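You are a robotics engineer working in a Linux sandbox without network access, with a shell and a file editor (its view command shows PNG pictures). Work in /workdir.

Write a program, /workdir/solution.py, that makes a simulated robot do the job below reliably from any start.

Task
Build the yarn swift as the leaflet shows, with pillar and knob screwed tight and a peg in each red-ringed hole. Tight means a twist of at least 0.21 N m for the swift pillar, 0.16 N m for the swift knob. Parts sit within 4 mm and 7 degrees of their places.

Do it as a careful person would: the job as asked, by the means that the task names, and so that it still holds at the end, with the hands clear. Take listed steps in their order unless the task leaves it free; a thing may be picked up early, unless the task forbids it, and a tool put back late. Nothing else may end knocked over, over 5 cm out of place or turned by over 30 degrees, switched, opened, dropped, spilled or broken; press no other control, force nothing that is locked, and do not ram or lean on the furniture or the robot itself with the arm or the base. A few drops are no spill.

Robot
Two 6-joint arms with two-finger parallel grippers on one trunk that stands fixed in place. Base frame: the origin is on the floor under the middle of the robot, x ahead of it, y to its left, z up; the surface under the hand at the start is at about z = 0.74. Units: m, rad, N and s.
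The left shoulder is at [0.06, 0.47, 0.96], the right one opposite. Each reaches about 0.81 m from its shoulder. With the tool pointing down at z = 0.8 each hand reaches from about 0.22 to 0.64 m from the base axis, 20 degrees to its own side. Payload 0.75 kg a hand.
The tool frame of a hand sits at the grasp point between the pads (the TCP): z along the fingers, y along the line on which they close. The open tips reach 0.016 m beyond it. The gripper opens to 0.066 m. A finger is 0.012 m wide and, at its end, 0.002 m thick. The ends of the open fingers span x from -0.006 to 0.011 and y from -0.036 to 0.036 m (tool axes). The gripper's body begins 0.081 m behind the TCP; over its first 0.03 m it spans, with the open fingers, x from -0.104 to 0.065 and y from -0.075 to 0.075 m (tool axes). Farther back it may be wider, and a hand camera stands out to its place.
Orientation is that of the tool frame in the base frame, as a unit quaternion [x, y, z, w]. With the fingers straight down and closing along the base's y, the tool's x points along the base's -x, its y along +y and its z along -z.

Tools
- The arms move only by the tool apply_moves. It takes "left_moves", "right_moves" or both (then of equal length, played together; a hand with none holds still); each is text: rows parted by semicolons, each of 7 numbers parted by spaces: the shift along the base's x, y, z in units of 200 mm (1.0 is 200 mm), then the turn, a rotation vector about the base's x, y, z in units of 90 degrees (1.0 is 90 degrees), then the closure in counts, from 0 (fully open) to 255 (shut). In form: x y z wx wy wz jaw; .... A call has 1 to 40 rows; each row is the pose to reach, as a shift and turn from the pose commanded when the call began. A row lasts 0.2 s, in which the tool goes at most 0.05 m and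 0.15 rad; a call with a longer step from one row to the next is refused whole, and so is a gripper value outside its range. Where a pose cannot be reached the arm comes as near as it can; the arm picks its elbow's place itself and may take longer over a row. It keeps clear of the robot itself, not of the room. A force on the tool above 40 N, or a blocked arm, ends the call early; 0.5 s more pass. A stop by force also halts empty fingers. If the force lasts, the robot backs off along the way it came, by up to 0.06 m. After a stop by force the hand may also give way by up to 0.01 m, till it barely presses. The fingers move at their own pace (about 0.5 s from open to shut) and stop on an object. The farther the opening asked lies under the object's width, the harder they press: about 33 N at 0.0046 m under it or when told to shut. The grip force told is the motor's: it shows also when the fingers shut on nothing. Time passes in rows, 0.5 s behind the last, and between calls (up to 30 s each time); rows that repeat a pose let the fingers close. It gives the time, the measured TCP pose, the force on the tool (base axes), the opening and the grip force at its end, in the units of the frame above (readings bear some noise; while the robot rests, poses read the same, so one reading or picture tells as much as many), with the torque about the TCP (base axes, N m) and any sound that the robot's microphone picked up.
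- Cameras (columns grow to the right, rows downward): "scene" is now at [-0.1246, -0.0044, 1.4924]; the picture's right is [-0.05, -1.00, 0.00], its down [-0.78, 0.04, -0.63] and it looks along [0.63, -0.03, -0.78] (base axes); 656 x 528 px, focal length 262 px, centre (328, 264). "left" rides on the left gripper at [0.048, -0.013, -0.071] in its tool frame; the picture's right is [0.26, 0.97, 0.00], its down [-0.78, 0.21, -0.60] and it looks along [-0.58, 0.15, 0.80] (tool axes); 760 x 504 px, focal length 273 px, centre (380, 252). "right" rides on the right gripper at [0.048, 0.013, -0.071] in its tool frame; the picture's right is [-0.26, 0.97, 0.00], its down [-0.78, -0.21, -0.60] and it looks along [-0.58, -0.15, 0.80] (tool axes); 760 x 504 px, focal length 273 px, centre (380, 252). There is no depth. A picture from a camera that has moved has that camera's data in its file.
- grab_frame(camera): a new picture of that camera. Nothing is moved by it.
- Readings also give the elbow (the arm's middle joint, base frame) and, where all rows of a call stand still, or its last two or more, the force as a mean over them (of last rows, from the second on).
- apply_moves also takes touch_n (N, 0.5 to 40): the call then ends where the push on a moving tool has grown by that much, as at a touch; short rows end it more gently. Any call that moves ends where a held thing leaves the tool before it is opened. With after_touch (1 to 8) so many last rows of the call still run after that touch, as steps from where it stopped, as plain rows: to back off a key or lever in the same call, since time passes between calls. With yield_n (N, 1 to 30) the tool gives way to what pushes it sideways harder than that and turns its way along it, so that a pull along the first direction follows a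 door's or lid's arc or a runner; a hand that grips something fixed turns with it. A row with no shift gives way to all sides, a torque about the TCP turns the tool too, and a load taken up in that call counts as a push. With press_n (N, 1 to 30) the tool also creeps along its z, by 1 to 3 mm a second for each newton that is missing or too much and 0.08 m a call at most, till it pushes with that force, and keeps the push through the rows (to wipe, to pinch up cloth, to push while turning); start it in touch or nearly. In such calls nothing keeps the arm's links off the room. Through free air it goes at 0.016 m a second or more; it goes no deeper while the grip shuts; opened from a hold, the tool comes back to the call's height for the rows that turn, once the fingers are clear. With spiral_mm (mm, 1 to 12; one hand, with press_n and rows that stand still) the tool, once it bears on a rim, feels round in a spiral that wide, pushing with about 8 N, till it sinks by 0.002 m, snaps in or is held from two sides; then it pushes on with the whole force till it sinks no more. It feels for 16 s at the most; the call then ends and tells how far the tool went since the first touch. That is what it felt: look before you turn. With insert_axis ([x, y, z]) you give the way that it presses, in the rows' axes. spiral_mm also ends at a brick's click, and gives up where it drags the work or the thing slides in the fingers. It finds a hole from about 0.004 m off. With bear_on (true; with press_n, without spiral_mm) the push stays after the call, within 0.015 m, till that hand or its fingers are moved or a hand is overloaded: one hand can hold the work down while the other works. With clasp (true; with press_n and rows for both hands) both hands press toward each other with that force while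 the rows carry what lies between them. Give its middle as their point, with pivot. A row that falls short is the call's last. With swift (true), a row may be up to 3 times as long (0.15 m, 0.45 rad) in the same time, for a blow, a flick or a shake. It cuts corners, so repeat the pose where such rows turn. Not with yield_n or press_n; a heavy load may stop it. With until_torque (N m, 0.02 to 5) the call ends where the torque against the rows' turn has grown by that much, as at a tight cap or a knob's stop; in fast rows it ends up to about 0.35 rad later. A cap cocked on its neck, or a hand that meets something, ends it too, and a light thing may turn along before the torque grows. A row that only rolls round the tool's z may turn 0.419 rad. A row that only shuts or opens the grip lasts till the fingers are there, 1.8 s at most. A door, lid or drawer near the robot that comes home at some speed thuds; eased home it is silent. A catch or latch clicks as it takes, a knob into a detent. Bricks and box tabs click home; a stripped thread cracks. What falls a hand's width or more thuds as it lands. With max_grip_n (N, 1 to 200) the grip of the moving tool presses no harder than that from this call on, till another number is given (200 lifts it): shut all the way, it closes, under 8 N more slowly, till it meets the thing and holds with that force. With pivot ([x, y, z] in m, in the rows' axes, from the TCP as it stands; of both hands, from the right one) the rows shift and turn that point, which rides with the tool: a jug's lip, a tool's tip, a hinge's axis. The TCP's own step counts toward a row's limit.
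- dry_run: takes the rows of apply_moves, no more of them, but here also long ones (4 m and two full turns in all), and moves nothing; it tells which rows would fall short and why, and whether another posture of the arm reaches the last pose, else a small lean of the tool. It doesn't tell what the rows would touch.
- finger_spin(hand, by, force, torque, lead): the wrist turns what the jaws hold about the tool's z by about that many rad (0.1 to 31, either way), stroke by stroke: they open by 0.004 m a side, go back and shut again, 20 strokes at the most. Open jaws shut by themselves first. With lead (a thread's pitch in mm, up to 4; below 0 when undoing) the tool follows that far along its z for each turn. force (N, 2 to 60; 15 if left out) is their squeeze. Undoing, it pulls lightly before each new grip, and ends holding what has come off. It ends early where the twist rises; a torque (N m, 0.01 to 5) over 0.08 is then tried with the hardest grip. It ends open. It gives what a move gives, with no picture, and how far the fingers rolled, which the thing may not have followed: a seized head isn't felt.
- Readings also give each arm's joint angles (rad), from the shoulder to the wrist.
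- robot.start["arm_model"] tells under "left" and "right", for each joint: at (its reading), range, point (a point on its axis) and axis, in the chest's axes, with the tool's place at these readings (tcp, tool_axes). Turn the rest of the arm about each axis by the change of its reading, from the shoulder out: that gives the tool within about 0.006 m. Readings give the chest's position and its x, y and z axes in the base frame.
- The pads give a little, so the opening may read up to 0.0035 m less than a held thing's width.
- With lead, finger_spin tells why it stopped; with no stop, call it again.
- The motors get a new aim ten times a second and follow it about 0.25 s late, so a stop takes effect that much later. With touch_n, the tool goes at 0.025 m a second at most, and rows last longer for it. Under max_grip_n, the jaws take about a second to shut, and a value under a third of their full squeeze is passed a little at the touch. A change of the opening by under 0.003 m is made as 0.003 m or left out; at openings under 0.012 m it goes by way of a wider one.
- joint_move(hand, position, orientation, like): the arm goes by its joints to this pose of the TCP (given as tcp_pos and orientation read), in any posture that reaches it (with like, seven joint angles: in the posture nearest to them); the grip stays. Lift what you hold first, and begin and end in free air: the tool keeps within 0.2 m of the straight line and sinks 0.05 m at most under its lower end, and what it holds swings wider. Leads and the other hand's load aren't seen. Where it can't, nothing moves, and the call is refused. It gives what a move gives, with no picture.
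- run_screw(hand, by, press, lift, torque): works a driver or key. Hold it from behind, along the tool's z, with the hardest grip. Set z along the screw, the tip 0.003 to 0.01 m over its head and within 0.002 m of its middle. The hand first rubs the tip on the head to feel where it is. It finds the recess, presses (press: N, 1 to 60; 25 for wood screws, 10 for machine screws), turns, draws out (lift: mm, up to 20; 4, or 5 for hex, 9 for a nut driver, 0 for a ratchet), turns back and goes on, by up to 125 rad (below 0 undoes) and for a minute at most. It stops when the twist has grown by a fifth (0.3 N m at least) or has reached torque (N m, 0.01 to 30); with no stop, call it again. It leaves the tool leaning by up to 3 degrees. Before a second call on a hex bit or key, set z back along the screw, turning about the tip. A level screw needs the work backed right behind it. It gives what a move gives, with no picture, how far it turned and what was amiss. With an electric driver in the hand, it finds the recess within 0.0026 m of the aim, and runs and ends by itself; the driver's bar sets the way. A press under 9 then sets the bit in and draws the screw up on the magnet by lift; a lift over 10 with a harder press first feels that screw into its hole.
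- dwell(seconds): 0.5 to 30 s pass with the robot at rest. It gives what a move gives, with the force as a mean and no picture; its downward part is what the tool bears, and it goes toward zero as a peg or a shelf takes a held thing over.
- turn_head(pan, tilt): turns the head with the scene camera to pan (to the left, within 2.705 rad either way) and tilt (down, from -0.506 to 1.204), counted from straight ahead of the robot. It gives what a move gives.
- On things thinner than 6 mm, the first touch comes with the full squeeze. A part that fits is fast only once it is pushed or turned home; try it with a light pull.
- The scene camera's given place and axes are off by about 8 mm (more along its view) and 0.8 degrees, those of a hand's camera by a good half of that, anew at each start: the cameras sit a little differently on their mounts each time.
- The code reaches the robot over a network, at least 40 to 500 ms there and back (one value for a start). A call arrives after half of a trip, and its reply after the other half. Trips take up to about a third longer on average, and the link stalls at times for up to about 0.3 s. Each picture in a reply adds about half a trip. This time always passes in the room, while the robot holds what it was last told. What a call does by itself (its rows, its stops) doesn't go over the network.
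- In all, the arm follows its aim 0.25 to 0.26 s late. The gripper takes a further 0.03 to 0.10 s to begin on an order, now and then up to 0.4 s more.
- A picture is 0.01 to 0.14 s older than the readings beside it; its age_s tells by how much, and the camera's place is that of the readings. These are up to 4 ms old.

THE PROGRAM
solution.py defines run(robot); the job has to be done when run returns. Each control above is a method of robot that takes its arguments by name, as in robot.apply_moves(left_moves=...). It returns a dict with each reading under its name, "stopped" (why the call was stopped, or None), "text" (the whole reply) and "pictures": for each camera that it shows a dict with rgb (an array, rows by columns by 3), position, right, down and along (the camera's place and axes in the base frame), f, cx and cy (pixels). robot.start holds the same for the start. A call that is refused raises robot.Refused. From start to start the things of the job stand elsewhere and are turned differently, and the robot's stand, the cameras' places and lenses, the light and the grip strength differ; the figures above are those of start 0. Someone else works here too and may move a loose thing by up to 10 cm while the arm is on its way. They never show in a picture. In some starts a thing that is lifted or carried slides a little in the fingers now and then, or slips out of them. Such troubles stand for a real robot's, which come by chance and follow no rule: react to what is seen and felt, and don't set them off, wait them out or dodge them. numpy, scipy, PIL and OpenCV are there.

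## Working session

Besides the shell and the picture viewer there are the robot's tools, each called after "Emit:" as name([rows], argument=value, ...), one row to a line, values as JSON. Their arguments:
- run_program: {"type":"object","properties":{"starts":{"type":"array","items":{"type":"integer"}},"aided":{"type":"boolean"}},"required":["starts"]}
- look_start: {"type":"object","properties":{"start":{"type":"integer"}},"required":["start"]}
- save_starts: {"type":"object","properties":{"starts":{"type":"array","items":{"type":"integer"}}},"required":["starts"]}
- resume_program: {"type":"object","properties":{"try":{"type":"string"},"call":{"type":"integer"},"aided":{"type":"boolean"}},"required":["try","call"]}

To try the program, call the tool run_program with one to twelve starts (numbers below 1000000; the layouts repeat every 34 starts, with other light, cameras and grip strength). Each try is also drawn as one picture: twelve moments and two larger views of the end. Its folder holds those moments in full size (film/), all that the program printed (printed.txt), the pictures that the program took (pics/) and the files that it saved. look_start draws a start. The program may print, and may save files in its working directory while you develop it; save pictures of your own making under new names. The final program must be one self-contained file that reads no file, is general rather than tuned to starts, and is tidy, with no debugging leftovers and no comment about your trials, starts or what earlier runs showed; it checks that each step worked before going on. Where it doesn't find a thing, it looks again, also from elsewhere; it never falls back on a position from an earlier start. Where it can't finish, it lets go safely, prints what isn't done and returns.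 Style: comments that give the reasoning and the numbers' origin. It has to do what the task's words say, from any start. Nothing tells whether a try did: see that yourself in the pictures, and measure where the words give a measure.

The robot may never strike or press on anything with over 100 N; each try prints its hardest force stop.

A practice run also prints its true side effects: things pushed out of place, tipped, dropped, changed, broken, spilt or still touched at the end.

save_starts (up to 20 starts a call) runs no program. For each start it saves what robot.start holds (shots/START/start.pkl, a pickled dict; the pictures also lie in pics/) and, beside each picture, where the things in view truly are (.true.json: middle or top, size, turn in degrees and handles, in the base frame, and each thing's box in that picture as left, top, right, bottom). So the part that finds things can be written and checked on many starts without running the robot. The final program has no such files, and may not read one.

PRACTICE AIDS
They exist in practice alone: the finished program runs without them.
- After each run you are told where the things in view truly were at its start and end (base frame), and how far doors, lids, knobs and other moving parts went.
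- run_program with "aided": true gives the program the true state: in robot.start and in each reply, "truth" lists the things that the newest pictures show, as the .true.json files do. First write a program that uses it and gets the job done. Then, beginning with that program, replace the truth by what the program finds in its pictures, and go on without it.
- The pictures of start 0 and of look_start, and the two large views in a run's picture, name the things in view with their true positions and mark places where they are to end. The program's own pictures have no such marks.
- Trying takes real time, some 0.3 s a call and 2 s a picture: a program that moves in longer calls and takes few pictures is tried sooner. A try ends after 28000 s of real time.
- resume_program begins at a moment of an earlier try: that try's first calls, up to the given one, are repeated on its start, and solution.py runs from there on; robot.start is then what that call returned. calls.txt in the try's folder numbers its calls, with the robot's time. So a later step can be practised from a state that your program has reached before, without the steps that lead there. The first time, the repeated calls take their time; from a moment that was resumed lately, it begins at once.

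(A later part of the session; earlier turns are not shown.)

```bash
cd /workdir; cat src/10_geometry.py src/20_shapes.py
```

```text
import itertools
from dataclasses import dataclass

import cv2
import numpy as np
from scipy.spatial import ConvexHull
from scipy.spatial.transform import Rotation

MM, DEG = 1e-3, np.pi / 180
X, Y, Z = np.eye(3)
TABLE = 0.74  # height of the table top, from the task
inv, norm = np.linalg.inv, np.linalg.norm


class Trouble(Exception):
    """A step did not come off; the text says what was seen."""


# ---------------------------------------------------------------- poses
# A pose is a 4 x 4 matrix; a twist is a small shift followed by a rotation vector.

def pose(place=(0, 0, 0), turn=(0, 0, 0)):
    T = np.eye(4)
    T[:3, :3] = cv2.Rodrigues(np.array(turn, float))[0]
    T[:3, 3] = place
    return T


def turned(axis, angle):
    return pose(turn=axis * angle)


def raised(T, height):
    return pose(Z * height) @ T


def nudge(twist):
    return pose(twist[:3], twist[3:])


def twist_of(T):
    return np.r_[T[:3, 3], Rotation.from_matrix(T[:3, :3]).as_rotvec()]


def step_between(A, B):
    """Shift and turn from A to B along the base's axes, as apply_moves counts them."""
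    return np.r_[B[:3, 3] - A[:3, 3], twist_of(B @ inv(A))[3:]]


def moved(T, points):
    return points @ np.swapaxes(T[..., :3, :3], -1, -2) + (T[:3, 3] if T.ndim == 2 else T[:, None, :3, 3])


def adjoint(T):
    """Takes a twist in T's own axes to one about the origin of the axes that T is given in."""
    A = np.zeros((6, 6))
    A[:3, :3] = A[3:, 3:] = T[:3, :3]
    A[:3, 3:] = np.cross(T[:3, 3], T[:3, :3].T).T
    return A


def unit(v):
    return v / (norm(v, axis=-1, keepdims=True) + 1e-12)


def ramp(value, zero, one):
    return np.clip((value - zero) / (one - zero), 0, 1)


def spread(shift, turn):
    """Six standard deviations from millimetres and degrees, one for all axes or one for each."""
    return np.r_[np.ones(3) * shift * MM, np.ones(3) * turn * DEG]


def heading(direction):
    return np.arctan2(direction[1], direction[0])


def wrapped(angle, period=2 * np.pi):
    return (angle + period / 2) % period - period / 2


# ---------------------------------------------------------------- the arms' geometry
# Lengths and ranges are those of robot.start["arm_model"]. Six of the seven listed joints move:
# base, shoulder, elbow, forearm roll, wrist pitch and tool roll. The right arm's side is +1.

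UPPER_ARM, FOREARM, HAND_LENGTH, CRANK = 0.3058, 0.300, 0.200, 0.1965


def shoulder(side):
    return np.array([0.06, -0.47 * side, 0.96])


def forward(side, q):
    """The tool's pose at the joint angles q, and each joint's twist about the base's origin."""
    T, twists = pose(shoulder(side)), []
    for axis, angle, length in ((side * Z, q[0], 0), (Y, q[1] + CRANK, UPPER_ARM), (Y, q[2] - CRANK, FOREARM),
                                (side * Z, q[3], 0), (Y, q[4], HAND_LENGTH), (side * Z, q[5], 0)):
        twists.append(np.r_[T[:3, 3], T[:3, :3] @ axis])
        T = T @ turned(axis, angle) @ pose(Z * length)
    points, axes = np.split(np.array(twists), 2, axis=1)
    return T, np.c_[np.cross(points, axes), axes].T


def backward(side, T):
    """Joint angles for one tool pose or a stack of them; out of reach, the elbow comes out straight."""
    wrist = T[..., :3, 3] - HAND_LENGTH * T[..., :3, 2] - shoulder(side)
    span = norm(wrist, axis=-1)
    bend = np.arccos(np.clip((span ** 2 - UPPER_ARM ** 2 - FOREARM ** 2) / (2 * UPPER_ARM * FOREARM), -1, 1))
    lean = np.arccos(wrist[..., 2] / span) - np.arctan2(FOREARM * np.sin(bend), UPPER_ARM + FOREARM * np.cos(bend))
    yaw = np.arctan2(wrist[..., 1], wrist[..., 0])
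    forearm = Rotation.from_euler("ZY", np.stack([yaw, lean + bend], -1)).as_matrix()
    R = np.swapaxes(forearm, -1, -2) @ T[..., :3, :3]
    return np.stack([side * yaw, lean - CRANK, bend + CRANK, side * np.arctan2(R[..., 1, 2], R[..., 0, 2]),
                     np.arccos(np.clip(R[..., 2, 2], -1, 1)), side * np.arctan2(R[..., 2, 1], -R[..., 2, 0])], -1)


def tool_pose(place, yaw=0.0, lean=0.0):
    """Fingers down, leaning toward `yaw` by `lean`; the hand's camera is on the side away from `yaw`."""
    return pose(place, Z * yaw) @ turned(Y, np.pi - lean)


# ---------------------------------------------------------------- shapes
# Sizes are in millimetres, measured in close pictures of the parts and of the fingers.

GREEN, PALE, BROWN, BRASS, WHITE, ORANGE, BLACK = range(7)
SMOOTH, CREASE, MARK = range(3)


def circle(radius, centre, count=32):
    angles = np.arange(count) * 2 * np.pi / count
    radius *= 1 + (np.pi / count) ** 2 / 3  # so that the polygon's mean radius is the one asked for
    return np.c_[radius * np.cos(angles), radius * np.sin(angles), 0 * angles] + centre


def rectangle(x0, x1, y0, y1, z):
    return np.array([(x0, y0, z), (x1, y0, z), (x1, y1, z), (x0, y1, z)], float)


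class Shape:
    """Edges to be matched with pictures, and convex solids that hide things and may be bumped into."""

    def __init__(self, paint):
        self.paint = paint
        self.edges = np.zeros((0, 14))  # both ends, both faces' normals, kind, paint
        self.corners, self.planes = [], []

    def add_edges(self, a, b, left, right, kind=None, paint=None):
        a, b, left, right = (v.reshape(-1, 3) for v in np.broadcast_arrays(a, b, left, right))
        kinds = np.where(np.sum(left * right, 1) < 0.5, CREASE, SMOOTH) if kind is None else np.full(len(a), kind)
        rows = np.c_[a * MM, b * MM, left, right, kinds, np.full(len(a), self.paint if paint is None else paint)]
        convex = np.sum(np.cross(left, right) * (b - a), 1) > 1e-9
        self.edges = np.vstack([self.edges, rows[convex | (kinds == MARK)]])
        return self

    def loft(self, rings, paint=None):
        """A closed surface through rings of points, each counter-clockwise about the way to the next."""
        rings = np.array(rings, float)
        ahead = np.roll(rings, -1, 1)
        sides = unit(np.cross(ahead[1:] - rings[:-1], rings[1:] - ahead[:-1]))
        cap = np.broadcast_to(unit(np.cross(rings[0], ahead[0]).sum(0)), sides[:1].shape)
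        faces = np.concatenate([-cap, sides, cap])
        self.add_edges(rings[:-1], rings[1:], np.roll(sides, 1, 1), sides, paint=paint)
        return self.add_edges(rings, ahead, faces[1:], faces[:-1], paint=paint)

    def solid(self, *rings):
        self.corners.append(np.vstack(rings) * MM)
        self.planes.append(np.unique(ConvexHull(self.corners[-1]).equations.round(7), axis=0))
        points = np.vstack(self.corners)
        self.centre = (points.min(0) + points.max(0)) / 2
        self.radius = norm(points - self.centre, axis=1).max()
        return self

    def box(self, x0, x1, y0, y1, z0, z1):
        return self.solid(rectangle(x0, x1, y0, y1, z0), rectangle(x0, x1, y0, y1, z1))

    def lathe(self, profile, paint=None):
        """A turned part from its (radius, height) outline."""
        for piece in zip(profile, profile[1:]):
            if piece[1][1] > piece[0][1]:
                self.solid(*(circle(r * 0.985, Z * z, 12) for r, z in piece))
        return self.loft([circle(r, Z * z) for r, z in profile], paint)

    def mark(self, radius, centre, normal=Z):
        ring = circle(radius, centre, 20)[::int(normal[2])]
        return self.add_edges(ring, np.roll(ring, -1, 0), normal, normal, MARK)

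    def hides(self, points, eye, margin):
        """Which points the solids, grown by the margin, hide from the eye; all in the shape's own axes."""
        hidden = np.zeros(len(points), bool)
        for planes in self.planes:
            height = points @ planes[:, :3].T + planes[:, 3] - margin
            rate = (eye - points) @ planes[:, :3].T + 1e-15
            crossing = -height / rate
            hidden |= np.where(rate > 0, crossing, 1).min(1) > np.where(rate < 0, crossing, 0).max(1)
        return hidden

    def balls(self):
        """Points over the surface, a centimetre or so apart, as balls of no radius."""
        points = np.vstack([np.linspace(edge[:3], edge[3:6], 2 + int(norm(edge[3:6] - edge[:3]) / 0.012))
                            for edge in self.edges[self.edges[:, 12] != MARK]])
        points = points[np.unique(np.round(points / 0.009), axis=0, return_index=True)[1]]
        return np.c_[points, np.zeros(len(points))]

    def distance(self, points):
        """A lower bound of each point's distance from the shape, negative inside."""
        return np.min([(points @ planes[:, :3].T + planes[:, 3]).max(-1) for planes in self.planes], 0)


def notched_bar(paint, length, width, height, notch_up, play, chamfer):
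    end, wall = length / 2, width / 2 + play
    half = [(end, 0), (end, height), (wall + chamfer, height), (wall, height - chamfer), (wall, height / 2)]
    outline = half + [(-x, z) for x, z in half[::-1]]
    if not notch_up:
        outline = [(x, height - z) for x, z in outline[::-1]]
    bar = Shape(paint).loft([[(x, y, z) for x, z in outline] for y in (width / 2, -width / 2)])
    floor = 0 if notch_up else height / 2
    bar.box(-end, end, -width / 2, width / 2, floor, floor + height / 2)
    for x0, x1 in ((-end, -wall - chamfer / 2), (wall + chamfer / 2, end)):
        bar.box(x0, x1, -width / 2, width / 2, 0, height)
    return bar


def swift_arm(notch_up):
    arm = notched_bar(PALE, 320, 30, 18, notch_up, 0.4, 1.5).mark(4.4, (0, 0, 9 if notch_up else 18))
    for sign in (-1, 1):
        for x in (85, 114, 143):
            arm.mark(5.1, (sign * x, 0, 18))
        arm.mark(11.3, (sign * 114, 0, 18))
    return arm


# A finger's sections (x from, x to, inner y, outer y, z) in the tool's axes, with y counted from its pad.
FINGER = np.array([(-1.6, 8.4, 0, 1.55, 14.7), (-12, 14.5, 2.8, 14.7, -15.3), (-20.7, 19.6, 5.2, 25.6, -40.3),
                   (-28, 32, 4, 26, -53), (-28, 32, 4, 26, -62), (-22, 29, 4, 26, -78)])


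def finger_rings(sections, sign, width):
    return [rectangle(x0, x1, *sorted(sign * (y + width / MM / 2) for y in (y0, y1)), z) for x0, x1, y0, y1, z in sections]


def fingers_shape(width):
    """Both fingers at this opening. Only the straight edges of the tips are matched with pictures."""
    fingers = Shape(BLACK)
    for sign in (-1, 1):
        rings = finger_rings(FINGER, sign, width)
        fingers.loft(rings[1::-1]).solid(*rings[:3]).solid(*rings[2:])
    fingers.edges = fingers.edges[fingers.edges[:, 5] > 0]
    fingers.edges[:, 12] = SMOOTH
    return fingers


def hand_balls(side, width):
    """Balls (x, y, z, radius) that cover the hand: fingers, rail, camera, the block opposite it, motor and wrist."""
    heights = (14.7, 7, -2, -12, -22, -32, -43, -55, -67)
    sections = np.array([np.interp(-np.array(heights), -FINGER[:, 4], column) for column in FINGER.T]).T
    rings = np.array([finger_rings(sections, sign, width) for sign in (-1, 1)])
    points = np.concatenate([rings, (rings + np.roll(rings, 1, 2))[:, :, 1::2] / 2], 2).reshape(-1, 3)
    body = ([(x, y, -88, 14) for x in (-10, 10) for y in range(-64, 65, 16)]
            + [(54, 13 * side, -83, 15), (35, 10 * side, -87, 8), (-55, 0, -122, 22), (-8, 0, -115, 38)]
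            + [(x, y, -118, 24) for x in (-98, -78) for y in (-10, 10)] + [(0, 0, z, 45) for z in (-160, -200)])
    return np.vstack([np.c_[points, 0 * points[:, 0]], body]) * MM


STUDDED_FOOT = notched_bar(GREEN, 240, 36, 22, True, 0.5, 2).lathe([(3, 11), (3, 33), (2, 34)], BRASS)
CROSS_FOOT = notched_bar(GREEN, 240, 36, 22, False, 0.5, 2).mark(3.8, (0, 0, 22))
LOWER_ARM, UPPER_ARM_BAR = swift_arm(True), swift_arm(False)
PILLAR = (Shape(BROWN).lathe([(15, 0), (15, 34), (11, 40), (16, 46), (16, 50)])
          .lathe([(4, 50), (4, 78), (3, 79), (3, 87.5), (2, 89)], BRASS))
RING = Shape(WHITE).lathe([(17, 0), (17, 9)]).mark(4.3, (0, 0, 9))
KNOB = Shape(BROWN).lathe([(13, 0), (13, 12), (14, 17), (11.5, 21), (5, 24)])
PEG = Shape(BROWN).lathe([(4.8, 0), (4.8, 16), (7.5, 16), (7.5, 60), (6, 77), (9, 88), (9, 94), (5, 99)])
BLOCK = Shape(ORANGE).loft([rectangle(-100, 100, -30, 30, z) for z in (0, 20)]).box(-100, 100, -30, 30, 0, 20)
```

```bash
cd /workdir; cat src/30_vision.py
```

```text
# ---------------------------------------------------------------- pictures

def camera_pose(picture):
    T = pose(picture["position"])
    T[:3, :3] = Rotation.from_matrix(np.c_[picture["right"], picture["down"], picture["along"]]).as_matrix()
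    return T


def read(image, pixels):
    pixels = pixels.astype(np.float32)
    return cv2.remap(image, pixels[..., 0], pixels[..., 1], cv2.INTER_LINEAR, borderMode=cv2.BORDER_REPLICATE)


class View:
    """A picture, and for each paint a map of how well each pixel's colour agrees with it."""

    def __init__(self, picture):
        self.focal, self.middle = picture["f"], np.array([picture["cx"], picture["cy"]]) - 0.5
        self.size = np.array(picture["rgb"].shape[1::-1])
        image = cv2.GaussianBlur(picture["rgb"].astype(np.float32), (0, 0), 0.6) + 4
        # The grey table fills most of any picture, so it sets the white balance and the exposure.
        some = image[::4, ::4].reshape(-1, 3)
        some = some[(some.mean(1) > 45) & (some.max(1) < 250)]
        tints, tint = np.log(some[:, ::2] / some[:, 1:2]), np.zeros(2)
        for width in (0.3, 0.2, 0.1, 0.06):
            grey = np.argsort(norm(tints - tint, axis=1))[:max(200, np.sum(norm(tints - tint, axis=1) < width))]
            tint = np.median(tints[grey], 0)
        self.image = image / (np.exp([tint[0], 0, tint[1]]) * np.median(some[grey, 1])).astype(np.float32)
        red, blue = (np.log(self.image[..., k] / self.image[..., 1]) for k in (0, 2))
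        light = self.image.mean(2)
        self.neutral = ramp(np.hypot(red, blue), 0.2, 0.1)
        around = cv2.resize(cv2.medianBlur(cv2.resize(light * 100, None, fx=0.125, fy=0.125).astype(np.uint8), 25),
                            tuple(self.size.tolist())) / np.float32(100)
        self.paints = [ramp(red, -0.05, -0.2),
                       ramp(blue, -0.12, -0.25) * ramp(red, 0.35, 0.25) * ramp(light, 0.3, 0.45),
                       ramp(red, 0.13, 0.28) * ramp(red + blue, -0.17, 0.0),
                       ramp(red + blue, -0.15, -0.35),
                       self.neutral * ramp(light / np.maximum(around, 0.6), 1.05, 1.25),
                       ramp(red, 0.15, 0.27) * ramp(blue, -0.25, -0.4) * ramp(light, 0.35, 0.5),
                       ramp(light, 0.45, 0.3) * ramp(np.hypot(red, blue), 0.35, 0.2)]
        self.light, self.red, self.blue = light, red, blue

    def project(self, points):
        return points[..., :2] / np.maximum(points[..., 2:], MM) * self.focal + self.middle

    def shows(self, points, border=4):
        pixels = self.project(points)
        return (points[..., 2] > 0.02) & ((pixels > border) & (pixels < self.size - 1 - border)).all(-1)

    def paint(self, paints, pixels, maps=None):
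        """Row by row, the agreement of the pixels with that row's paint."""
        values = np.zeros(pixels.shape[:2], np.float32)
        for paint in np.unique(paints):
            values[paints == paint] = read((maps or self.paints)[paint], pixels[paints == paint])
        return values


class Outline:
    """Points along those edges of a shape that the camera sees, with T the shape's pose in the camera's axes."""

    def __init__(self, view, shape, T, others, most=260):
        eye = inv(T)[:3, 3]
        sight = eye - shape.edges[:, :3]
        left, right = (np.sum(shape.edges[:, k:k + 3] * sight, 1) > 0 for k in (6, 9))
        seen = (left != right) | (left & right & (shape.edges[:, 12] != SMOOTH))
        edges, rim = shape.edges[seen], (left != right)[seen]
        along = edges[:, 3:6] - edges[:, :3]
        pixels = norm(along, axis=1) * view.focal / norm(sight[seen] - along / 2, axis=1)
        ends = np.cumsum(pixels * np.where(edges[:, 12] == MARK, 1.5, 1))
        gap = max(2.0, ends[-1] / 3 / most)
        spots = np.arange(gap / 2, ends[-1], gap)
        index = np.searchsorted(ends, spots)
        edges, rim, along = edges[index], rim[index], along[index]
        points = edges[:, 3:6] - along * ((ends[index] - spots) / np.diff(ends, prepend=0)[index])[:, None]
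        keep = np.flatnonzero(view.shows(moved(T, points)))
        keep = keep[~shape.hides(points[keep], eye, -0.25 * MM)]
        for other, place, margin in others:
            here = moved(T, points[keep])
            near = norm(np.cross(unit(here), moved(place, other.centre)), axis=1) < other.radius + margin
            if near.any():
                back = inv(place)
                keep = np.delete(keep, np.flatnonzero(near)[other.hides(moved(back, here[near]), back[:3, 3], margin)])
        keep = keep[::1 + len(keep) // (2 * most)]
        self.points, self.rim, self.paints = points[keep], rim[keep], edges[keep, 13].astype(int)
        here = moved(T, self.points)
        self.pixels = view.project(here)
        # How each pixel moves with a twist of the shape.
        slope = (np.eye(3)[:2] - here[:, :2, None] / here[:, 2, None, None] * Z) * view.focal / here[:, 2, None, None]
        slope = slope @ T[:3, :3]
        self.flow = np.concatenate([slope, np.cross(self.points[:, None], slope)], 2)
        self.normals = unit(np.einsum("nij,nj->ni", slope, along[keep])[:, ::-1] * [1, -1])
        outward = np.einsum("nij,nj,ni->n", slope, edges[keep, 6:9] + edges[keep, 9:12], self.normals)
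        self.normals *= np.where(self.rim & (outward < 0), -1, 1)[:, None]
        self.across = np.einsum("ni,nij->nj", self.normals, self.flow)

    def doubt(self, covariance):
        """How far, in pixels, the outline may lie from where it is drawn (one standard deviation)."""
        return np.sqrt(np.percentile(np.sum(self.across @ covariance * self.across, 1), 90))

    def importance(self, covariance):
        """A weight for each point: a bar's short end tells what its long sides cannot. Creases are often too faint."""
        rows = self.across * np.where(self.rim, 1, 0.5)[:, None]
        leverage = np.sum(rows @ inv(rows.T @ rows + 10 * inv(covariance)) * rows, 1)
        return np.clip(leverage / leverage.mean(), 0, 6) + 0.4 * self.rim


def rough_match(view, outline, covariance, seed):
    """The likely twist that has the shape's paint inside its rim and not outside, by narrowing random trials."""
    shares = np.cumsum(outline.importance(covariance) * outline.rim)
    rim = np.searchsorted(shares, (np.arange(80) + 0.5) / 80 * shares[-1])
    random, root = np.random.default_rng(seed), np.linalg.cholesky(covariance)
    trials = random.normal(size=(1500, 6)) * 1.3
    for width in np.geomspace(np.clip(outline.doubt(covariance) / 4, 1.5, 5), 1.5, 4):
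        maps = {paint: cv2.GaussianBlur(view.paints[paint], (0, 0), width * 0.7) for paint in set(outline.paints)}
        pixels = outline.pixels[rim, None] + np.einsum("nij,kj->nki", outline.flow[rim], trials @ root.T, optimize=True)
        inner, outer = (view.paint(outline.paints[rim], pixels + side * width * outline.normals[rim, None], maps)
                        for side in (-1, 1))
        best = trials[np.argsort(0.004 * np.sum(trials ** 2, 1) - (inner - 0.8 * outer).mean(0))[:12]]
        trials = np.repeat(best, 60, 0) + random.normal(size=(720, 6)) * min(0.5, width / outline.doubt(covariance))
        trials[::60] = best
    return root @ best[0]


def find_edges(view, outline, reach):
    """For each point of the outline: how far along its normal the picture's edge lies, and how surely."""
    steps = np.arange(-reach - 2.5, reach + 2.6, 0.5)
    pixels = outline.pixels[:, None] + steps[:, None] * outline.normals[:, None]
    colours, paint = read(view.image, pixels), view.paint(outline.paints, pixels)
    steps, inner, outer = steps[5:-5], paint[:, :-10], paint[:, 10:]
    contrast = norm(colours[:, 6:-4] - colours[:, 4:-6], axis=2)
    peak = np.zeros(contrast.shape, bool)
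    peak[:, 1:-1] = (contrast[:, 1:-1] >= contrast[:, :-2]) & (contrast[:, 1:-1] > contrast[:, 2:])
    doubt = 0.1 if reach > 4 else 0.5  # close by, the edge's place counts for more than its colours
    fitting = np.where(outline.rim[:, None], (doubt + inner) * (1 + doubt - outer) / (1 + doubt) ** 2,
                       (doubt + np.maximum(inner, outer)) / (1 + doubt))
    strength = contrast ** 2 / (contrast ** 2 + 0.06 ** 2)  # the table's mottle stays under 0.03
    score = peak * (contrast > 0.035) * strength * fitting * np.exp(-0.5 * (steps / reach) ** 2)
    rows, best = np.arange(len(score)), np.clip(score.argmax(1), 1, len(steps) - 2)
    before, top, after = (contrast[rows, best + k] for k in (-1, 0, 1))
    offset = steps[best] + np.clip(0.25 * (before - after) / np.minimum(before - 2 * top + after, -1e-9), -0.5, 0.5)
    weight = strength[rows, best] * np.sqrt(fitting[rows, best]) * (score[rows, best] > 0.03)
    return offset, weight, np.where(outline.rim, inner[rows, best], np.maximum(inner, outer)[rows, best])


@dataclass
class Match:
    T: np.ndarray  # the shape's pose in the camera's axes
    information: np.ndarray  # what the picture tells about a twist of it
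    support: float  # share of the outline that lies on an edge of the picture
    colour: float  # share that has the right paint beside it
    surprise: float  # distance from the expected pose, in standard deviations

    def merit(self):
        return self.support + 0.2 * (self.colour - 0.8) - 0.004 * self.surprise ** 2


def fit_edges(view, shape, T, reaches, expected, covariance, others):
    """Draws the shape from the pose T onto the picture's edges, seeking them ever less far away."""
    stiffness = inv(covariance)
    for reach in reaches:
        outline = Outline(view, shape, T, others)
        if outline.rim.sum() < 12:
            return None
        offset, weight, colour = find_edges(view, outline, reach)
        weight = weight * (outline.rim | (reach < 5))
        drift, twist = twist_of(inv(expected) @ T), np.zeros(6)
        for scale in np.geomspace(reach / 2, max(0.4, reach / 6), 5):
            # Neighbouring points err alike, so each counts as if good to a pixel only.
            trust = weight / (1 + ((offset - outline.across @ twist) / scale) ** 2) / np.clip(scale, 1, 2) ** 2
            information = outline.across.T @ (outline.across * trust[:, None])
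            twist = np.linalg.solve(information + stiffness, outline.across.T @ (trust * offset) - stiffness @ drift)
        T = T @ nudge(twist)
    on_edge = (weight > 0) & (abs(offset - outline.across @ twist) < 0.9)
    share, drift = outline.importance(covariance), twist_of(inv(expected) @ T)
    return Match(T, information, np.average(on_edge, weights=share), np.average(colour, weights=share),
                 np.sqrt(drift @ stiffness @ drift))


def match_shape(view, shape, expected, covariance, others):
    """The best of a few fits of the shape to the picture. None if too little of it is in view."""
    outline = Outline(view, shape, expected, others)
    if outline.rim.sum() < 12:
        return None
    doubt, matches = outline.doubt(covariance), []
    for attempt in range(4 if doubt > 2.5 else 2):
        reach = np.clip(doubt * (1, 3)[attempt % 2] + 2, 3, (6, 20)[attempt % 2])
        reaches = np.r_[np.geomspace(reach, 2, 2 + int(2 * np.log(reach / 2))), 2]
        start = expected @ nudge(rough_match(view, outline, covariance, attempt)) if doubt > 2.5 else expected
        matches += filter(None, [fit_edges(view, shape, start, reaches, expected, covariance, others)])
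        if matches and matches[-1].merit() > 0.88:
            break
    return max(matches, key=Match.merit, default=None)


# ---------------------------------------------------------------- what is believed to be where

class Belief:
    """One Kalman filter over the errors of the joints, of the cameras' mounts and of the things' poses."""

    def __init__(self, size=240):
        self.x, self.P, self.used = np.zeros(size), np.zeros((size, size)), 0

    def reserve(self, sigma):
        index = slice(self.used, self.used + len(sigma))
        self.used += len(sigma)
        self.restart(index, np.diag(np.square(sigma)))
        return index

    def restart(self, index, covariance):
        self.x[index] = self.P[index] = self.P[:, index] = 0
        self.P[index, index] = covariance

    def measure(self, rows, misses, sigma):
        gain = self.P @ rows.T @ inv(rows @ self.P @ rows.T + np.diag(np.square(sigma)))
        self.x += gain @ misses
        self.shrink(gain @ rows @ self.P)

    def shrink(self, amount):
        self.P -= (amount + amount.T) / 2

    def relative(self, frame, base):
        """The frame's pose in the base's axes, and the twist of it that each error causes."""
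        T = frame.pose()
        return inv(base.pose()) @ T, adjoint(inv(T)) @ (frame.twists() - base.twists())

    def expect(self, frame, camera):
        """Where the camera should see the frame; one picture is trusted to 0.15 mm and 0.1 degrees at best."""
        T, rows = self.relative(frame, camera)
        floor = spread(0.1 + 0.6 * norm(T[:3, 3]), 0.1) ** 2
        return T, rows, rows @ self.P @ rows.T + np.diag(floor)

    def absorb(self, frame, camera, match):
        before = self.x.copy()
        for _ in range(3):
            T, rows, covariance = self.expect(frame, camera)
            miss = twist_of(inv(T) @ match.T) + rows @ (self.x - before)
            self.x = before + self.P @ rows.T @ np.linalg.solve(covariance, miss)
        joint = match.information @ inv(np.eye(6) + covariance @ match.information)
        self.shrink(self.P @ rows.T @ joint @ rows @ self.P)


class Room:
    """The base frame, on which every chain of frames ends."""

    def __init__(self, belief):
        self.belief = belief

    def pose(self):
        return np.eye(4)

    def twists(self):
        return np.zeros((6, len(self.belief.x)))


class Frame:
    """A pose that is known only so well and rides on a parent: the room, a hand or another frame."""

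    def __init__(self, parent, local, sigma):
        self.belief, self.parent, self.rest = parent.belief, parent, local
        self.index = self.belief.reserve(sigma)

    def local(self):
        return self.rest @ nudge(self.belief.x[self.index])

    def pose(self):
        return self.parent.pose() @ self.local()

    def twists(self):
        twists = self.parent.twists()
        twists[:, self.index] += adjoint(self.pose())
        return twists

    def covariance(self, sigma, axes):
        back = np.kron(np.eye(2), self.pose()[:3, :3].T @ axes.pose()[:3, :3])
        return back @ np.diag(np.square(sigma)) @ back.T

    def put(self, parent, local, sigma):
        """Forgets what was known. The new doubt is given along the parent's axes."""
        self.parent, self.rest = parent, local
        self.belief.x[self.index] = 0
        self.belief.restart(self.index, self.covariance(sigma, parent))

    def loosen(self, sigma, axes=None):
        self.belief.P[self.index, self.index] += self.covariance(sigma, axes or self.parent)

    def hand_over(self, parent):
        """Lets the frame ride on another parent from where it is now."""
        self.rest, rows = self.belief.relative(self, parent)
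        self.parent = parent
        self.belief.x[self.index] = 0
        self.belief.P[self.index] = rows @ self.belief.P
        self.belief.P[:, self.index] = self.belief.P @ rows.T

    def pin(self, point, direction, value, sigma):
        """Tells the filter how far along one of the parent's directions a point of the frame lies."""
        T, rows = self.belief.relative(self, self.parent)
        own = direction @ T[:3, :3]
        self.belief.measure(np.r_[own, np.cross(point, own)][None] @ rows, [value - direction @ moved(T, point)], [sigma])
```

```bash
cd /workdir; cat src/40_arm.py src/50_cell.py dev/hook.py dev/off.py dev/t14.py dev/dv.py dev/tile.py dev/build.py
```

```text
# ---------------------------------------------------------------- one arm

FULL_OPENING = 0.066
# The joints are springs (N m per rad) with dry friction, so a joint comes to rest short of its command.
# These figures were read off the force and angle readings; the arm refines the last two as it moves.
STIFFNESS = np.array([80, 80, 70, 30, 30, 15.0])
DEAD_BAND = np.array([5, 13, 9, 3, 3, 5]) * 1e-3
DROOP = np.array([0, -3, -2.5, 0, 0, 0]) * 1e-3  # rad for each N m of the hand's weight
# The true angles differ from their readings by a constant, by some bending, and by a rest that wanders.
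OFFSET_SIGMA = np.array([25, 25, 25, 40, 40, 40]) * 1e-3
BENDING_SIGMA = np.array([1, 3, 4, 8, 8, 1]) * 1e-3
WANDER_SIGMA = np.array([1.5, 1.5, 2, 3, 3, 3]) * 1e-3
LOWEST = np.array([-1.0, -1.7, CRANK + 0.04, -2.9, 0.05, -3.04])
HIGHEST = np.array([2.0, 1.2, 2.9, 2.9, 2.18, 3.04])


def joint_torques(side, q, force, point=np.zeros(3)):
    """The torques that a force at a point of the tool puts on the joints."""
    T, twists = forward(side, q)
    return twists.T @ np.r_[force, np.cross(moved(T, point), force)]


class Arm:
    """Moves the true tool, which is neither where it is read to be nor where it is told to go."""

    def __init__(self, robot, belief, name):
        self.robot, self.belief, self.name, self.side = robot, belief, name, 1 if name == "right" else -1
        self.offset, self.bending, self.wander = map(belief.reserve, (OFFSET_SIGMA, BENDING_SIGMA, WANDER_SIGMA))
        self.reading = self.held = None
        self.note(robot.start)
        self.command, self.closure = self.reading, 0
        mount = inv(forward(self.side, self.reading)[0]) @ camera_pose(robot.start["pictures"][name])
        self.camera = Frame(self, mount, spread(4.5, 0.3))  # the task's figures for the mount
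        # For each joint, its lead = bias + droop * weight + dead band * direction, as a small Kalman filter.
        self.leads = np.c_[np.zeros(6), DROOP, DEAD_BAND]
        self.lead_doubt = np.array([np.diag([0.005, 0.002, 0.4 * band]) ** 2 for band in DEAD_BAND])

    def note(self, reply):
        """Takes in new readings. The joints are read in steps of 1.5 mrad; the tool's place is finer."""
        self.reply = reply
        self.width, self.torque = reply[self.name + "_width"], np.array(reply[self.name + "_torque"])
        q = np.delete(reply[self.name + "_joint angles"], 2)
        T, twists = forward(self.side, q)
        told = pose(reply[self.name + "_tcp_pos"], Rotation.from_quat(reply[self.name + "_orientation"]).as_rotvec())
        sigma = spread(0.15, 0.07)
        rows = adjoint(pose(-T[:3, 3])) @ twists / sigma[:, None]
        q = q + np.linalg.solve(rows.T @ rows + np.eye(6) / 0.0007 ** 2, rows.T @ (step_between(T, told) / sigma))
        if self.reading is not None:
            kept = np.exp(-norm(q - self.reading) / 1.5)
            self.belief.x[self.wander] *= kept
            self.belief.P[self.wander] *= kept
            self.belief.P[:, self.wander] *= kept
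            self.belief.P[self.wander, self.wander] += np.diag(WANDER_SIGMA ** 2 * (1 - kept ** 2))
        self.reading, self.weight = q, self.weight_at(q)

    def weight_at(self, q):
        return joint_torques(self.side, q, -11 * Z, -0.12 * Z)

    def error(self, weight):
        x = self.belief.x
        return x[self.offset] + x[self.wander] + x[self.bending] * weight

    def angles(self):
        return self.reading + self.error(self.weight)

    def pose(self):
        return forward(self.side, self.angles())[0]

    def twists(self):
        joints, twists = forward(self.side, self.angles())[1], np.zeros((6, len(self.belief.x)))
        twists[:, self.offset] = twists[:, self.wander] = joints
        twists[:, self.bending] = joints * self.weight
        return twists

    def jump(self, q):
        """Goes by the joints through free air; unlike rows, this sets the command anew."""
        q = np.clip(q - self.error(self.weight_at(q)), LOWEST, HIGHEST)
        T = forward(self.side, q)[0]
        self.note(self.robot.joint_move(hand=self.name, position=T[:3, 3].tolist(), like=np.insert(q, 2, 0).tolist(),
                                        orientation=Rotation.from_matrix(T[:3, :3]).as_quat().tolist()))
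        self.command = q

    def play(self, commands):
        """Sends the commands as rows, with more rows between those that lie too far apart."""
        rows, last = [], self.command
        for q in np.clip(commands, LOWEST, HIGHEST):
            step = step_between(forward(self.side, last)[0], forward(self.side, q)[0])
            only_rolls = abs(q - last)[:5].max() < 1e-9
            count = 1 + int(max(norm(step[:3]) / 0.046, norm(step[3:]) / (0.4 if only_rolls else 0.14)))
            rows += list(np.linspace(last, q, count + 1)[1:])
            last = q
        for first in range(0, len(rows), 40):
            start, part = forward(self.side, self.command)[0], rows[first:first + 40]
            steps = [step_between(start, forward(self.side, q)[0]) / np.repeat([0.2, np.pi / 2], 3) for q in part]
            text = "; ".join(" ".join(f"{value:.6f}" for value in step) + f" {self.closure}" for step in steps)
            self.note(self.robot.apply_moves(**{self.name + "_moves": text}))
            self.command = part[-1]
            if self.reply["stopped"]:
                raise Trouble(f"the {self.name} arm stopped: {self.reply['stopped']}")

    def follow(self, path, push=np.zeros(3), learn=True):
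        """Goes through true joint angles, a row for each, with every joint told ahead by its lead.

        With a push (N), the joints are told further by what their springs need to exert it at the tool."""
        path = np.vstack([self.angles(), path])
        commands, directions = [], np.zeros(6)
        for k, q in enumerate(path[1:], 1):
            # A joint that has next to no way to go is told the middle of its dead band, and so stays put.
            way = path[min(k + 2, len(path) - 1)] - path[max(k - 3, 0)]
            directions = np.where(abs(way) > 0.0008, np.sign(way), directions)
            weight = self.weight_at(q)
            terms = np.c_[np.ones(6), weight, directions]
            commands.append(q - self.error(weight) + np.sum(self.leads * terms, 1)
                            + joint_torques(self.side, q, push) / STIFFNESS)
        self.play(commands + commands[-1:] * 2)
        for joint in np.flatnonzero(directions * learn):
            doubt, row = self.lead_doubt[joint], terms[joint]
            doubt[0, 0] += 0.001 ** 2 + 0.003 ** 2 * min(1, norm(path[-1] - path[0]))
            gain = doubt @ row / (row @ doubt @ row + 0.0015 ** 2)
            miss = self.command[joint] - self.reading[joint] - self.leads[joint] @ row
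            self.leads[joint] += gain * np.clip(miss, -0.02, 0.02)
            doubt -= np.outer(gain, row @ doubt)

    def glide(self, waypoints, speed=0.04, **options):
        """Goes through joint angles at so many metres a row at most, starting and ending gently."""
        corners = np.vstack([self.angles(), waypoints])
        fine = np.vstack([np.linspace(a, b, 2 + int(abs(b - a).max() / 0.1))[:-1] for a, b in zip(corners, corners[1:])]
                         + [corners[-1]])
        poses = [forward(self.side, q)[0] for q in fine]
        steps = np.array([step_between(a, b) for a, b in zip(poses, poses[1:])])
        lengths = np.r_[0, np.cumsum(np.maximum(norm(steps[:, :3], axis=1), norm(steps[:, 3:], axis=1) / 3) + 1e-9)]
        count = 1 + int(lengths[-1] / speed)
        paces = np.minimum(1, np.minimum(np.arange(count + 3) + 1, np.arange(count + 3, 0, -1) ** 2 / 5) / 2)
        while paces.sum() * speed < lengths[-1]:
            paces = np.insert(paces, len(paces) // 2, 1)
        spots = np.cumsum(paces) / paces.sum() * lengths[-1]
        self.follow(np.array([np.interp(spots, lengths, column) for column in fine.T]).T, **options)

    def line_to(self, T):
        """Joint angles along the straight line to a pose."""
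        start = self.pose()
        step = step_between(start, T)
        shares = np.linspace(0, 1, 2 + int(norm(step[:3]) / 0.015))[1:]
        return backward(self.side, np.array([pose(start[:3, 3] + s * step[:3], s * step[3:]) @ pose(-start[:3, 3]) @ start
                                             for s in shares]))

    def slide(self, T, speed=0.012, **options):
        self.glide(self.line_to(T), speed, **options)

    def miss(self, T, point=np.zeros(3)):
        """How far a point of the tool is from where the pose T would have it, and the turn that is lacking."""
        return step_between(self.pose() @ pose(point), T @ pose(point))

    def settle(self, T, point=np.zeros(3), within=0.4 * MM, tries=5):
        """Corrects until the point is sideways within the distance; height and lean matter less."""
        for _ in range(tries):
            miss = self.miss(T, point)
            if norm(miss[:2]) < within and abs(miss[2]) < 5 * within and norm(miss[3:]) < 30 * within:
                return
            self.follow(self.line_to(T))

    def grip(self, width):
        self.closure = int(np.clip(round(255 * (1 - width / FULL_OPENING)), 0, 255))
        self.play([self.command] * 3)


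# ---------------------------------------------------------------- the workplace

ON_TABLE = spread((0, 0, 0.2), (0.1, 0.1, 0))  # how truly a thing lies on the table


class Thing(Frame):
    def __init__(self, room, name, shape):
        super().__init__(room, np.eye(4), np.ones(6))
        self.name, self.shape, self.balls = name, shape, shape.balls()
        self.known = False


class Cell:
    """The robot, the things, and the pictures that keep track of them."""

    def __init__(self, robot):
        self.robot, self.belief = robot, Belief()
        self.room = Room(self.belief)
        self.left, self.right = self.arms = [Arm(robot, self.belief, name) for name in ("left", "right")]
        self.things = [Thing(self.room, name, shape) for name, shape in [
            ("studded foot", STUDDED_FOOT), ("cross foot", CROSS_FOOT), ("pillar", PILLAR), ("bearing ring", RING),
            ("lower arm", LOWER_ARM), ("upper arm", UPPER_ARM_BAR), ("knob", KNOB), ("peg block", BLOCK)]
            + [(f"peg {number}", PEG) for number in (1, 2, 3, 4)]]
        self.foot, self.cross, self.pillar, self.ring, self.lower, self.upper, self.knob, self.block = self.things[:8]
        self.pegs = self.things[8:]
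        for arm in self.arms:
            self.find_fingers(arm, View(robot.start["pictures"][arm.name]))

    def find_fingers(self, arm, view):
        """Where the fingers appear tells how the camera sits on the hand."""
        T, _, covariance = self.belief.expect(arm, arm.camera)
        match = match_shape(view, fingers_shape(arm.width), T, covariance, [])
        found = match is not None and match.support > 0.8
        if found:
            self.belief.absorb(arm, arm.camera, match)
        return found

    def match(self, view, camera, thing):
        back = inv(camera.pose())
        others = [(other.shape, back @ other.pose(), MM) for other in self.things if other.known and other is not thing]
        others += [(fingers_shape(arm.width), back @ arm.pose(), 0.7 * MM) for arm in self.arms if arm.camera is camera]
        T, _, covariance = self.belief.expect(thing, camera)
        return match_shape(view, thing.shape, T, covariance, others)

    def confirm(self, view, camera, thing):
        """True if the picture shows the thing about where it is believed to be, which is then refined."""
        match = self.match(view, camera, thing)
        if match is None:
            return None
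        good = match.support > 0.65 and (match.colour > 0.5 or thing is self.ring) and match.surprise < 5
        if good:
            self.belief.absorb(thing, camera, match)
        return good

    def look(self, arm, within=0.4):
        view = View(self.robot.grab_frame(camera=arm.name)["pictures"][arm.name])
        eye = arm.camera.pose()[:3, 3]
        near = [(norm(moved(t.pose(), t.shape.centre) - eye), t) for t in self.things if t.known]
        near = sorted(((t.shape.radius / distance, t) for distance, t in near if distance < within), key=lambda p: -p[0])
        return {thing: self.confirm(view, arm.camera, thing) for _, thing in near}


"""development wrappers: logging, overlays, truth"""
from dv import *
import sol,os
class Rec:
    def __init__(s,robot):
        s.r=robot; s.start=robot.start; s.Refused=robot.Refused; s.n=0; s.truth=robot.start.get('truth'); s.log=[]; s.clock=0; s.pic=None
    def __getattr__(s,name):
        if name.startswith('__') or name=='r': raise AttributeError(name)
        f=getattr(s.r,name)
        def call(**kw):
            s.n+=1; out=f(**kw); s.log.append((name,kw,out))
            if out.get('truth'): s.truth=out['truth']
            if name=='grab_frame': s.pic=out['pictures'][kw['camera']]
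            s.clock=out.get('clock',s.clock)
            extra={k:v for k,v in out.items() if not(k.startswith('left_') or k.startswith('right_') or k in('text','pictures','truth','clock','chest position','chest axes','head pan, tilt','stopped','arm_model','taken') or 'allow a turn' in k)}
            if extra or out.get('stopped'): print('   !! call',s.n,name,out.get('stopped'),extra)
            return out
        return call
    def save(s): pickle.dump((s.start,s.log),open('rec.pkl','wb'))
    def __getstate__(s): return {}
VERBOSE=True
def spy(C):
    match,confirm,look=C.match,C.confirm,C.look
    def match_(self,view,camera,thing,*a,**k):
        m=match(self,view,camera,thing,*a,**k); self._m=m; self._e=self.belief.expect(thing,camera)[0]; return m
    def confirm_(self,view,camera,thing,*a,**k):
        ok=confirm(self,view,camera,thing,*a,**k); m=self._m
        if m is not None:
            d=np.linalg.norm((m.T[:3,3]-self._e[:3,3]))*1000
            self.__dict__.setdefault('_seen',[]).append((thing,m,ok,d))
        return ok
    def look_(self,arm,*a,**k):
        self._seen=[]; out=look(self,arm,*a,**k); report(self,arm); return out
    C.match,C.confirm,C.look=match_,confirm_,look_
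def report(self,arm):
    r=self.robot
    if VERBOSE: print('   look',r.n,arm.name[0],' | '.join('%s%s s%.2f c%.2f z%.1f d%.1f'%('' if ok else '**',t.name,m.support,m.colour,m.surprise,d) for t,m,ok,d in self._seen))
    back=inv(arm.camera.pose()); F=(fingers_shape(arm.width),back@arm.pose(),.7e-3)
    oth=lambda t:[(o.shape,back@o.pose(),MM) for o in self.things if o.known and o is not t]+[F]
    im=draw(r.pic,[(t.shape,m.T,oth(t),None if ok else (0,255,255)) for t,m,ok,d in self._seen],1.25)
    os.makedirs('ov',exist_ok=True); cv2.imwrite('ov/%03d.jpg'%r.n,im,[cv2.IMWRITE_JPEG_QUALITY,90])
def from_truth(cell,truth,sig=2):
    pegs=iter(cell.pegs)
    for t in truth:
        c=np.array(t['centre']); yaw=t['yaw']*DEG; n=t['name']; T=pose([c[0],c[1],TABLE],Z*yaw)
        th={'studded swift foot':cell.foot,'cross foot':cell.cross,'bearing ring':cell.ring,'swift knob':cell.knob,'swift pillar':cell.pillar,'peg block':cell.block}.get(n)
        if n=='swift arm': th=cell.lower if t['tilt']<90 else cell.upper
        if n=='yarn peg': th=next(pegs); T=raised(T,.004)
        if n=='swift pillar' and t['tilt']>45: T=T@pose([.0445,0,.015],Z*np.pi)@turned(Y,88.8*DEG)
        if th is None: continue
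        th.put(cell.room,T,ON_TABLE+spread((sig,sig,0),(0,0,1))+(spread(0,(1,1,0)) if n=='yarn peg' else 0)); th.known=True
def tell(cell,*names):
    for t in cell.robot.truth:
        if any(n in t['name'] for n in names): print('   truth',t['name'],t['centre'],t['yaw'],t['tilt'],t['foot_top_z'])
def where(t):
    T=t.pose(); return '%s at %s yaw %.1f tilt %.1f'%(t.name,np.round(T[:3,3]*1000,1),heading(T[:3,0])/DEG,np.arccos(min(1,T[2,2]))/DEG)
def state(arm,T=None,tag='',point=np.zeros(3)):
    m=arm.miss(T,point)*1000 if T is not None else None
    print(tag,arm.name[0],'#%d t=%.0f'%(arm.robot.n,arm.robot.clock),'tcp',np.round(arm.pose()[:3,3]*1000,1),'miss',None if m is None else np.round(m,1),'lead',np.round((arm.command-arm.reading)*1000),'F',arm.reply[arm.name+'_wrist_force'],'T',arm.reply[arm.name+'_torque'],'w',arm.width)
def checkpoint(cell,name):
    pickle.dump(cell,open('/workdir/dev/cp_%s.pkl'%name,'wb')); print('== checkpoint',name,'after call',cell.robot.n); 
def restore(robot,name):
    cell=pickle.load(open('/workdir/dev/cp_%s.pkl'%name,'rb')); cell.robot=robot
    for a in cell.arms: a.robot=robot
    return cell
"""offline: all hand pictures of start 5 with their readings"""
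from hook import *
import json
def shots5():
    out=[]
    start,log=pickle.load(open('/workdir/runs/010_start5/rec.pkl','rb')); last=None
    for name,kw,r in log:
        if name=='grab_frame': out.append((kw['camera'],last,r['pictures'][kw['camera']]))
        else: last=r
    for l in pickle.load(open('/workdir/runs/006_start5/log.pkl','rb')): out.append(l[:3])
    for l in pickle.load(open('/workdir/runs/007_start5/log.pkl','rb')):
        if 'pic' in l: out.append((l['h'],l['rd'],l['pic']))
    return start,out
class Fake:
    def __init__(s,start): s.start=start; s.n=0; s.clock=0; s.truth=start.get('truth')
    def grab_frame(s,camera): return {'pictures':{camera:s.pic}}
from off import *
os.chdir('/tmp'); spy(Cell)
start,S=shots5(); r=Fake(start); c=Cell(r); from_truth(c,r.truth)
t0=time.time(); keep=[]
for i,(h,rd,pic) in enumerate(S[:int(sys.argv[1])]):
    a=c.arms[h=='right']; a.note(rd); r.pic=pic; r.n=i; c.look(a)
    keep.append((i,h,[(t.name,m.T,ok) for t,m,ok,d in c._seen],a.camera.pose(),a.pose()))
print(time.time()-t0)
for a in c.arms: print(c.belief.x[a.offset]*1000,c.belief.x[a.bending]*1000,twist_of(a.camera.local())*1000)
for t in c.things: print(where(t))
c.robot=None
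for a in c.arms: a.robot=None
pickle.dump((keep,c),open('/workdir/dev/keep.pkl','wb'))
import sys,pickle,time; sys.path.insert(0,'/workdir/dev')
from sol import *
np.set_printoptions(precision=2,suppress=True,linewidth=200)
def draw(pic,items,s=1.5,gamma=0.75,others=()):
    v=View(pic); im=cv2.resize(pic['rgb'][:,:,::-1],None,fx=s,fy=s,interpolation=cv2.INTER_CUBIC); im=(255*(im/255.)**gamma).astype(np.uint8)
    for it in items:
        shape,T=it[:2]; o=Outline(v,shape,T,it[2] if len(it)>2 else others); col=it[3] if len(it)>3 else None
        for p,k in zip(o.pixels,o.rim): cv2.circle(im,tuple(np.round(((p+0.5)*s-0.5)*16).astype(int)),12,col or ((0,0,255) if k else (255,128,0)),-1,cv2.LINE_AA,4)
    return im
def sheet(ims,cols,out='/workdir/dev/t.png'):
    ims=list(ims); h=max(i.shape[0] for i in ims); w=max(i.shape[1] for i in ims)
    ims=[np.pad(i,((0,h-i.shape[0]),(0,w-i.shape[1]),(0,0))) for i in ims]
    while len(ims)%cols: ims.append(ims[0]*0)
    cv2.imwrite(out,np.vstack([np.hstack(ims[i:i+cols]) for i in range(0,len(ims),cols)]))
SIDE={'left':-1,'right':1}
def Q(rd,h): return np.delete(np.array(rd[h+'_joint angles']),2)
import sys,cv2,numpy as np
# usage: tile.py out cols scale files...
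out,cols,sc=sys.argv[1],int(sys.argv[2]),float(sys.argv[3])
ims=[]
for f in sys.argv[4:]:
    im=cv2.imread(f); im=cv2.resize(im,(int(760*sc),int(504*sc)),interpolation=cv2.INTER_AREA if sc<1 else cv2.INTER_CUBIC)
    cv2.putText(im,f.split('/')[-1],(5,18),0,0.6,(0,0,255),2); ims.append(im)
while len(ims)%cols: ims.append(ims[0]*0)
cv2.imwrite(out,np.vstack([np.hstack(ims[i:i+cols]) for i in range(0,len(ims),cols)]))
import glob,sys
src=''.join(open(f).read() for f in sorted(glob.glob('/workdir/src/*.py')))
open('/workdir/dev/sol.py','w').write(src)
```

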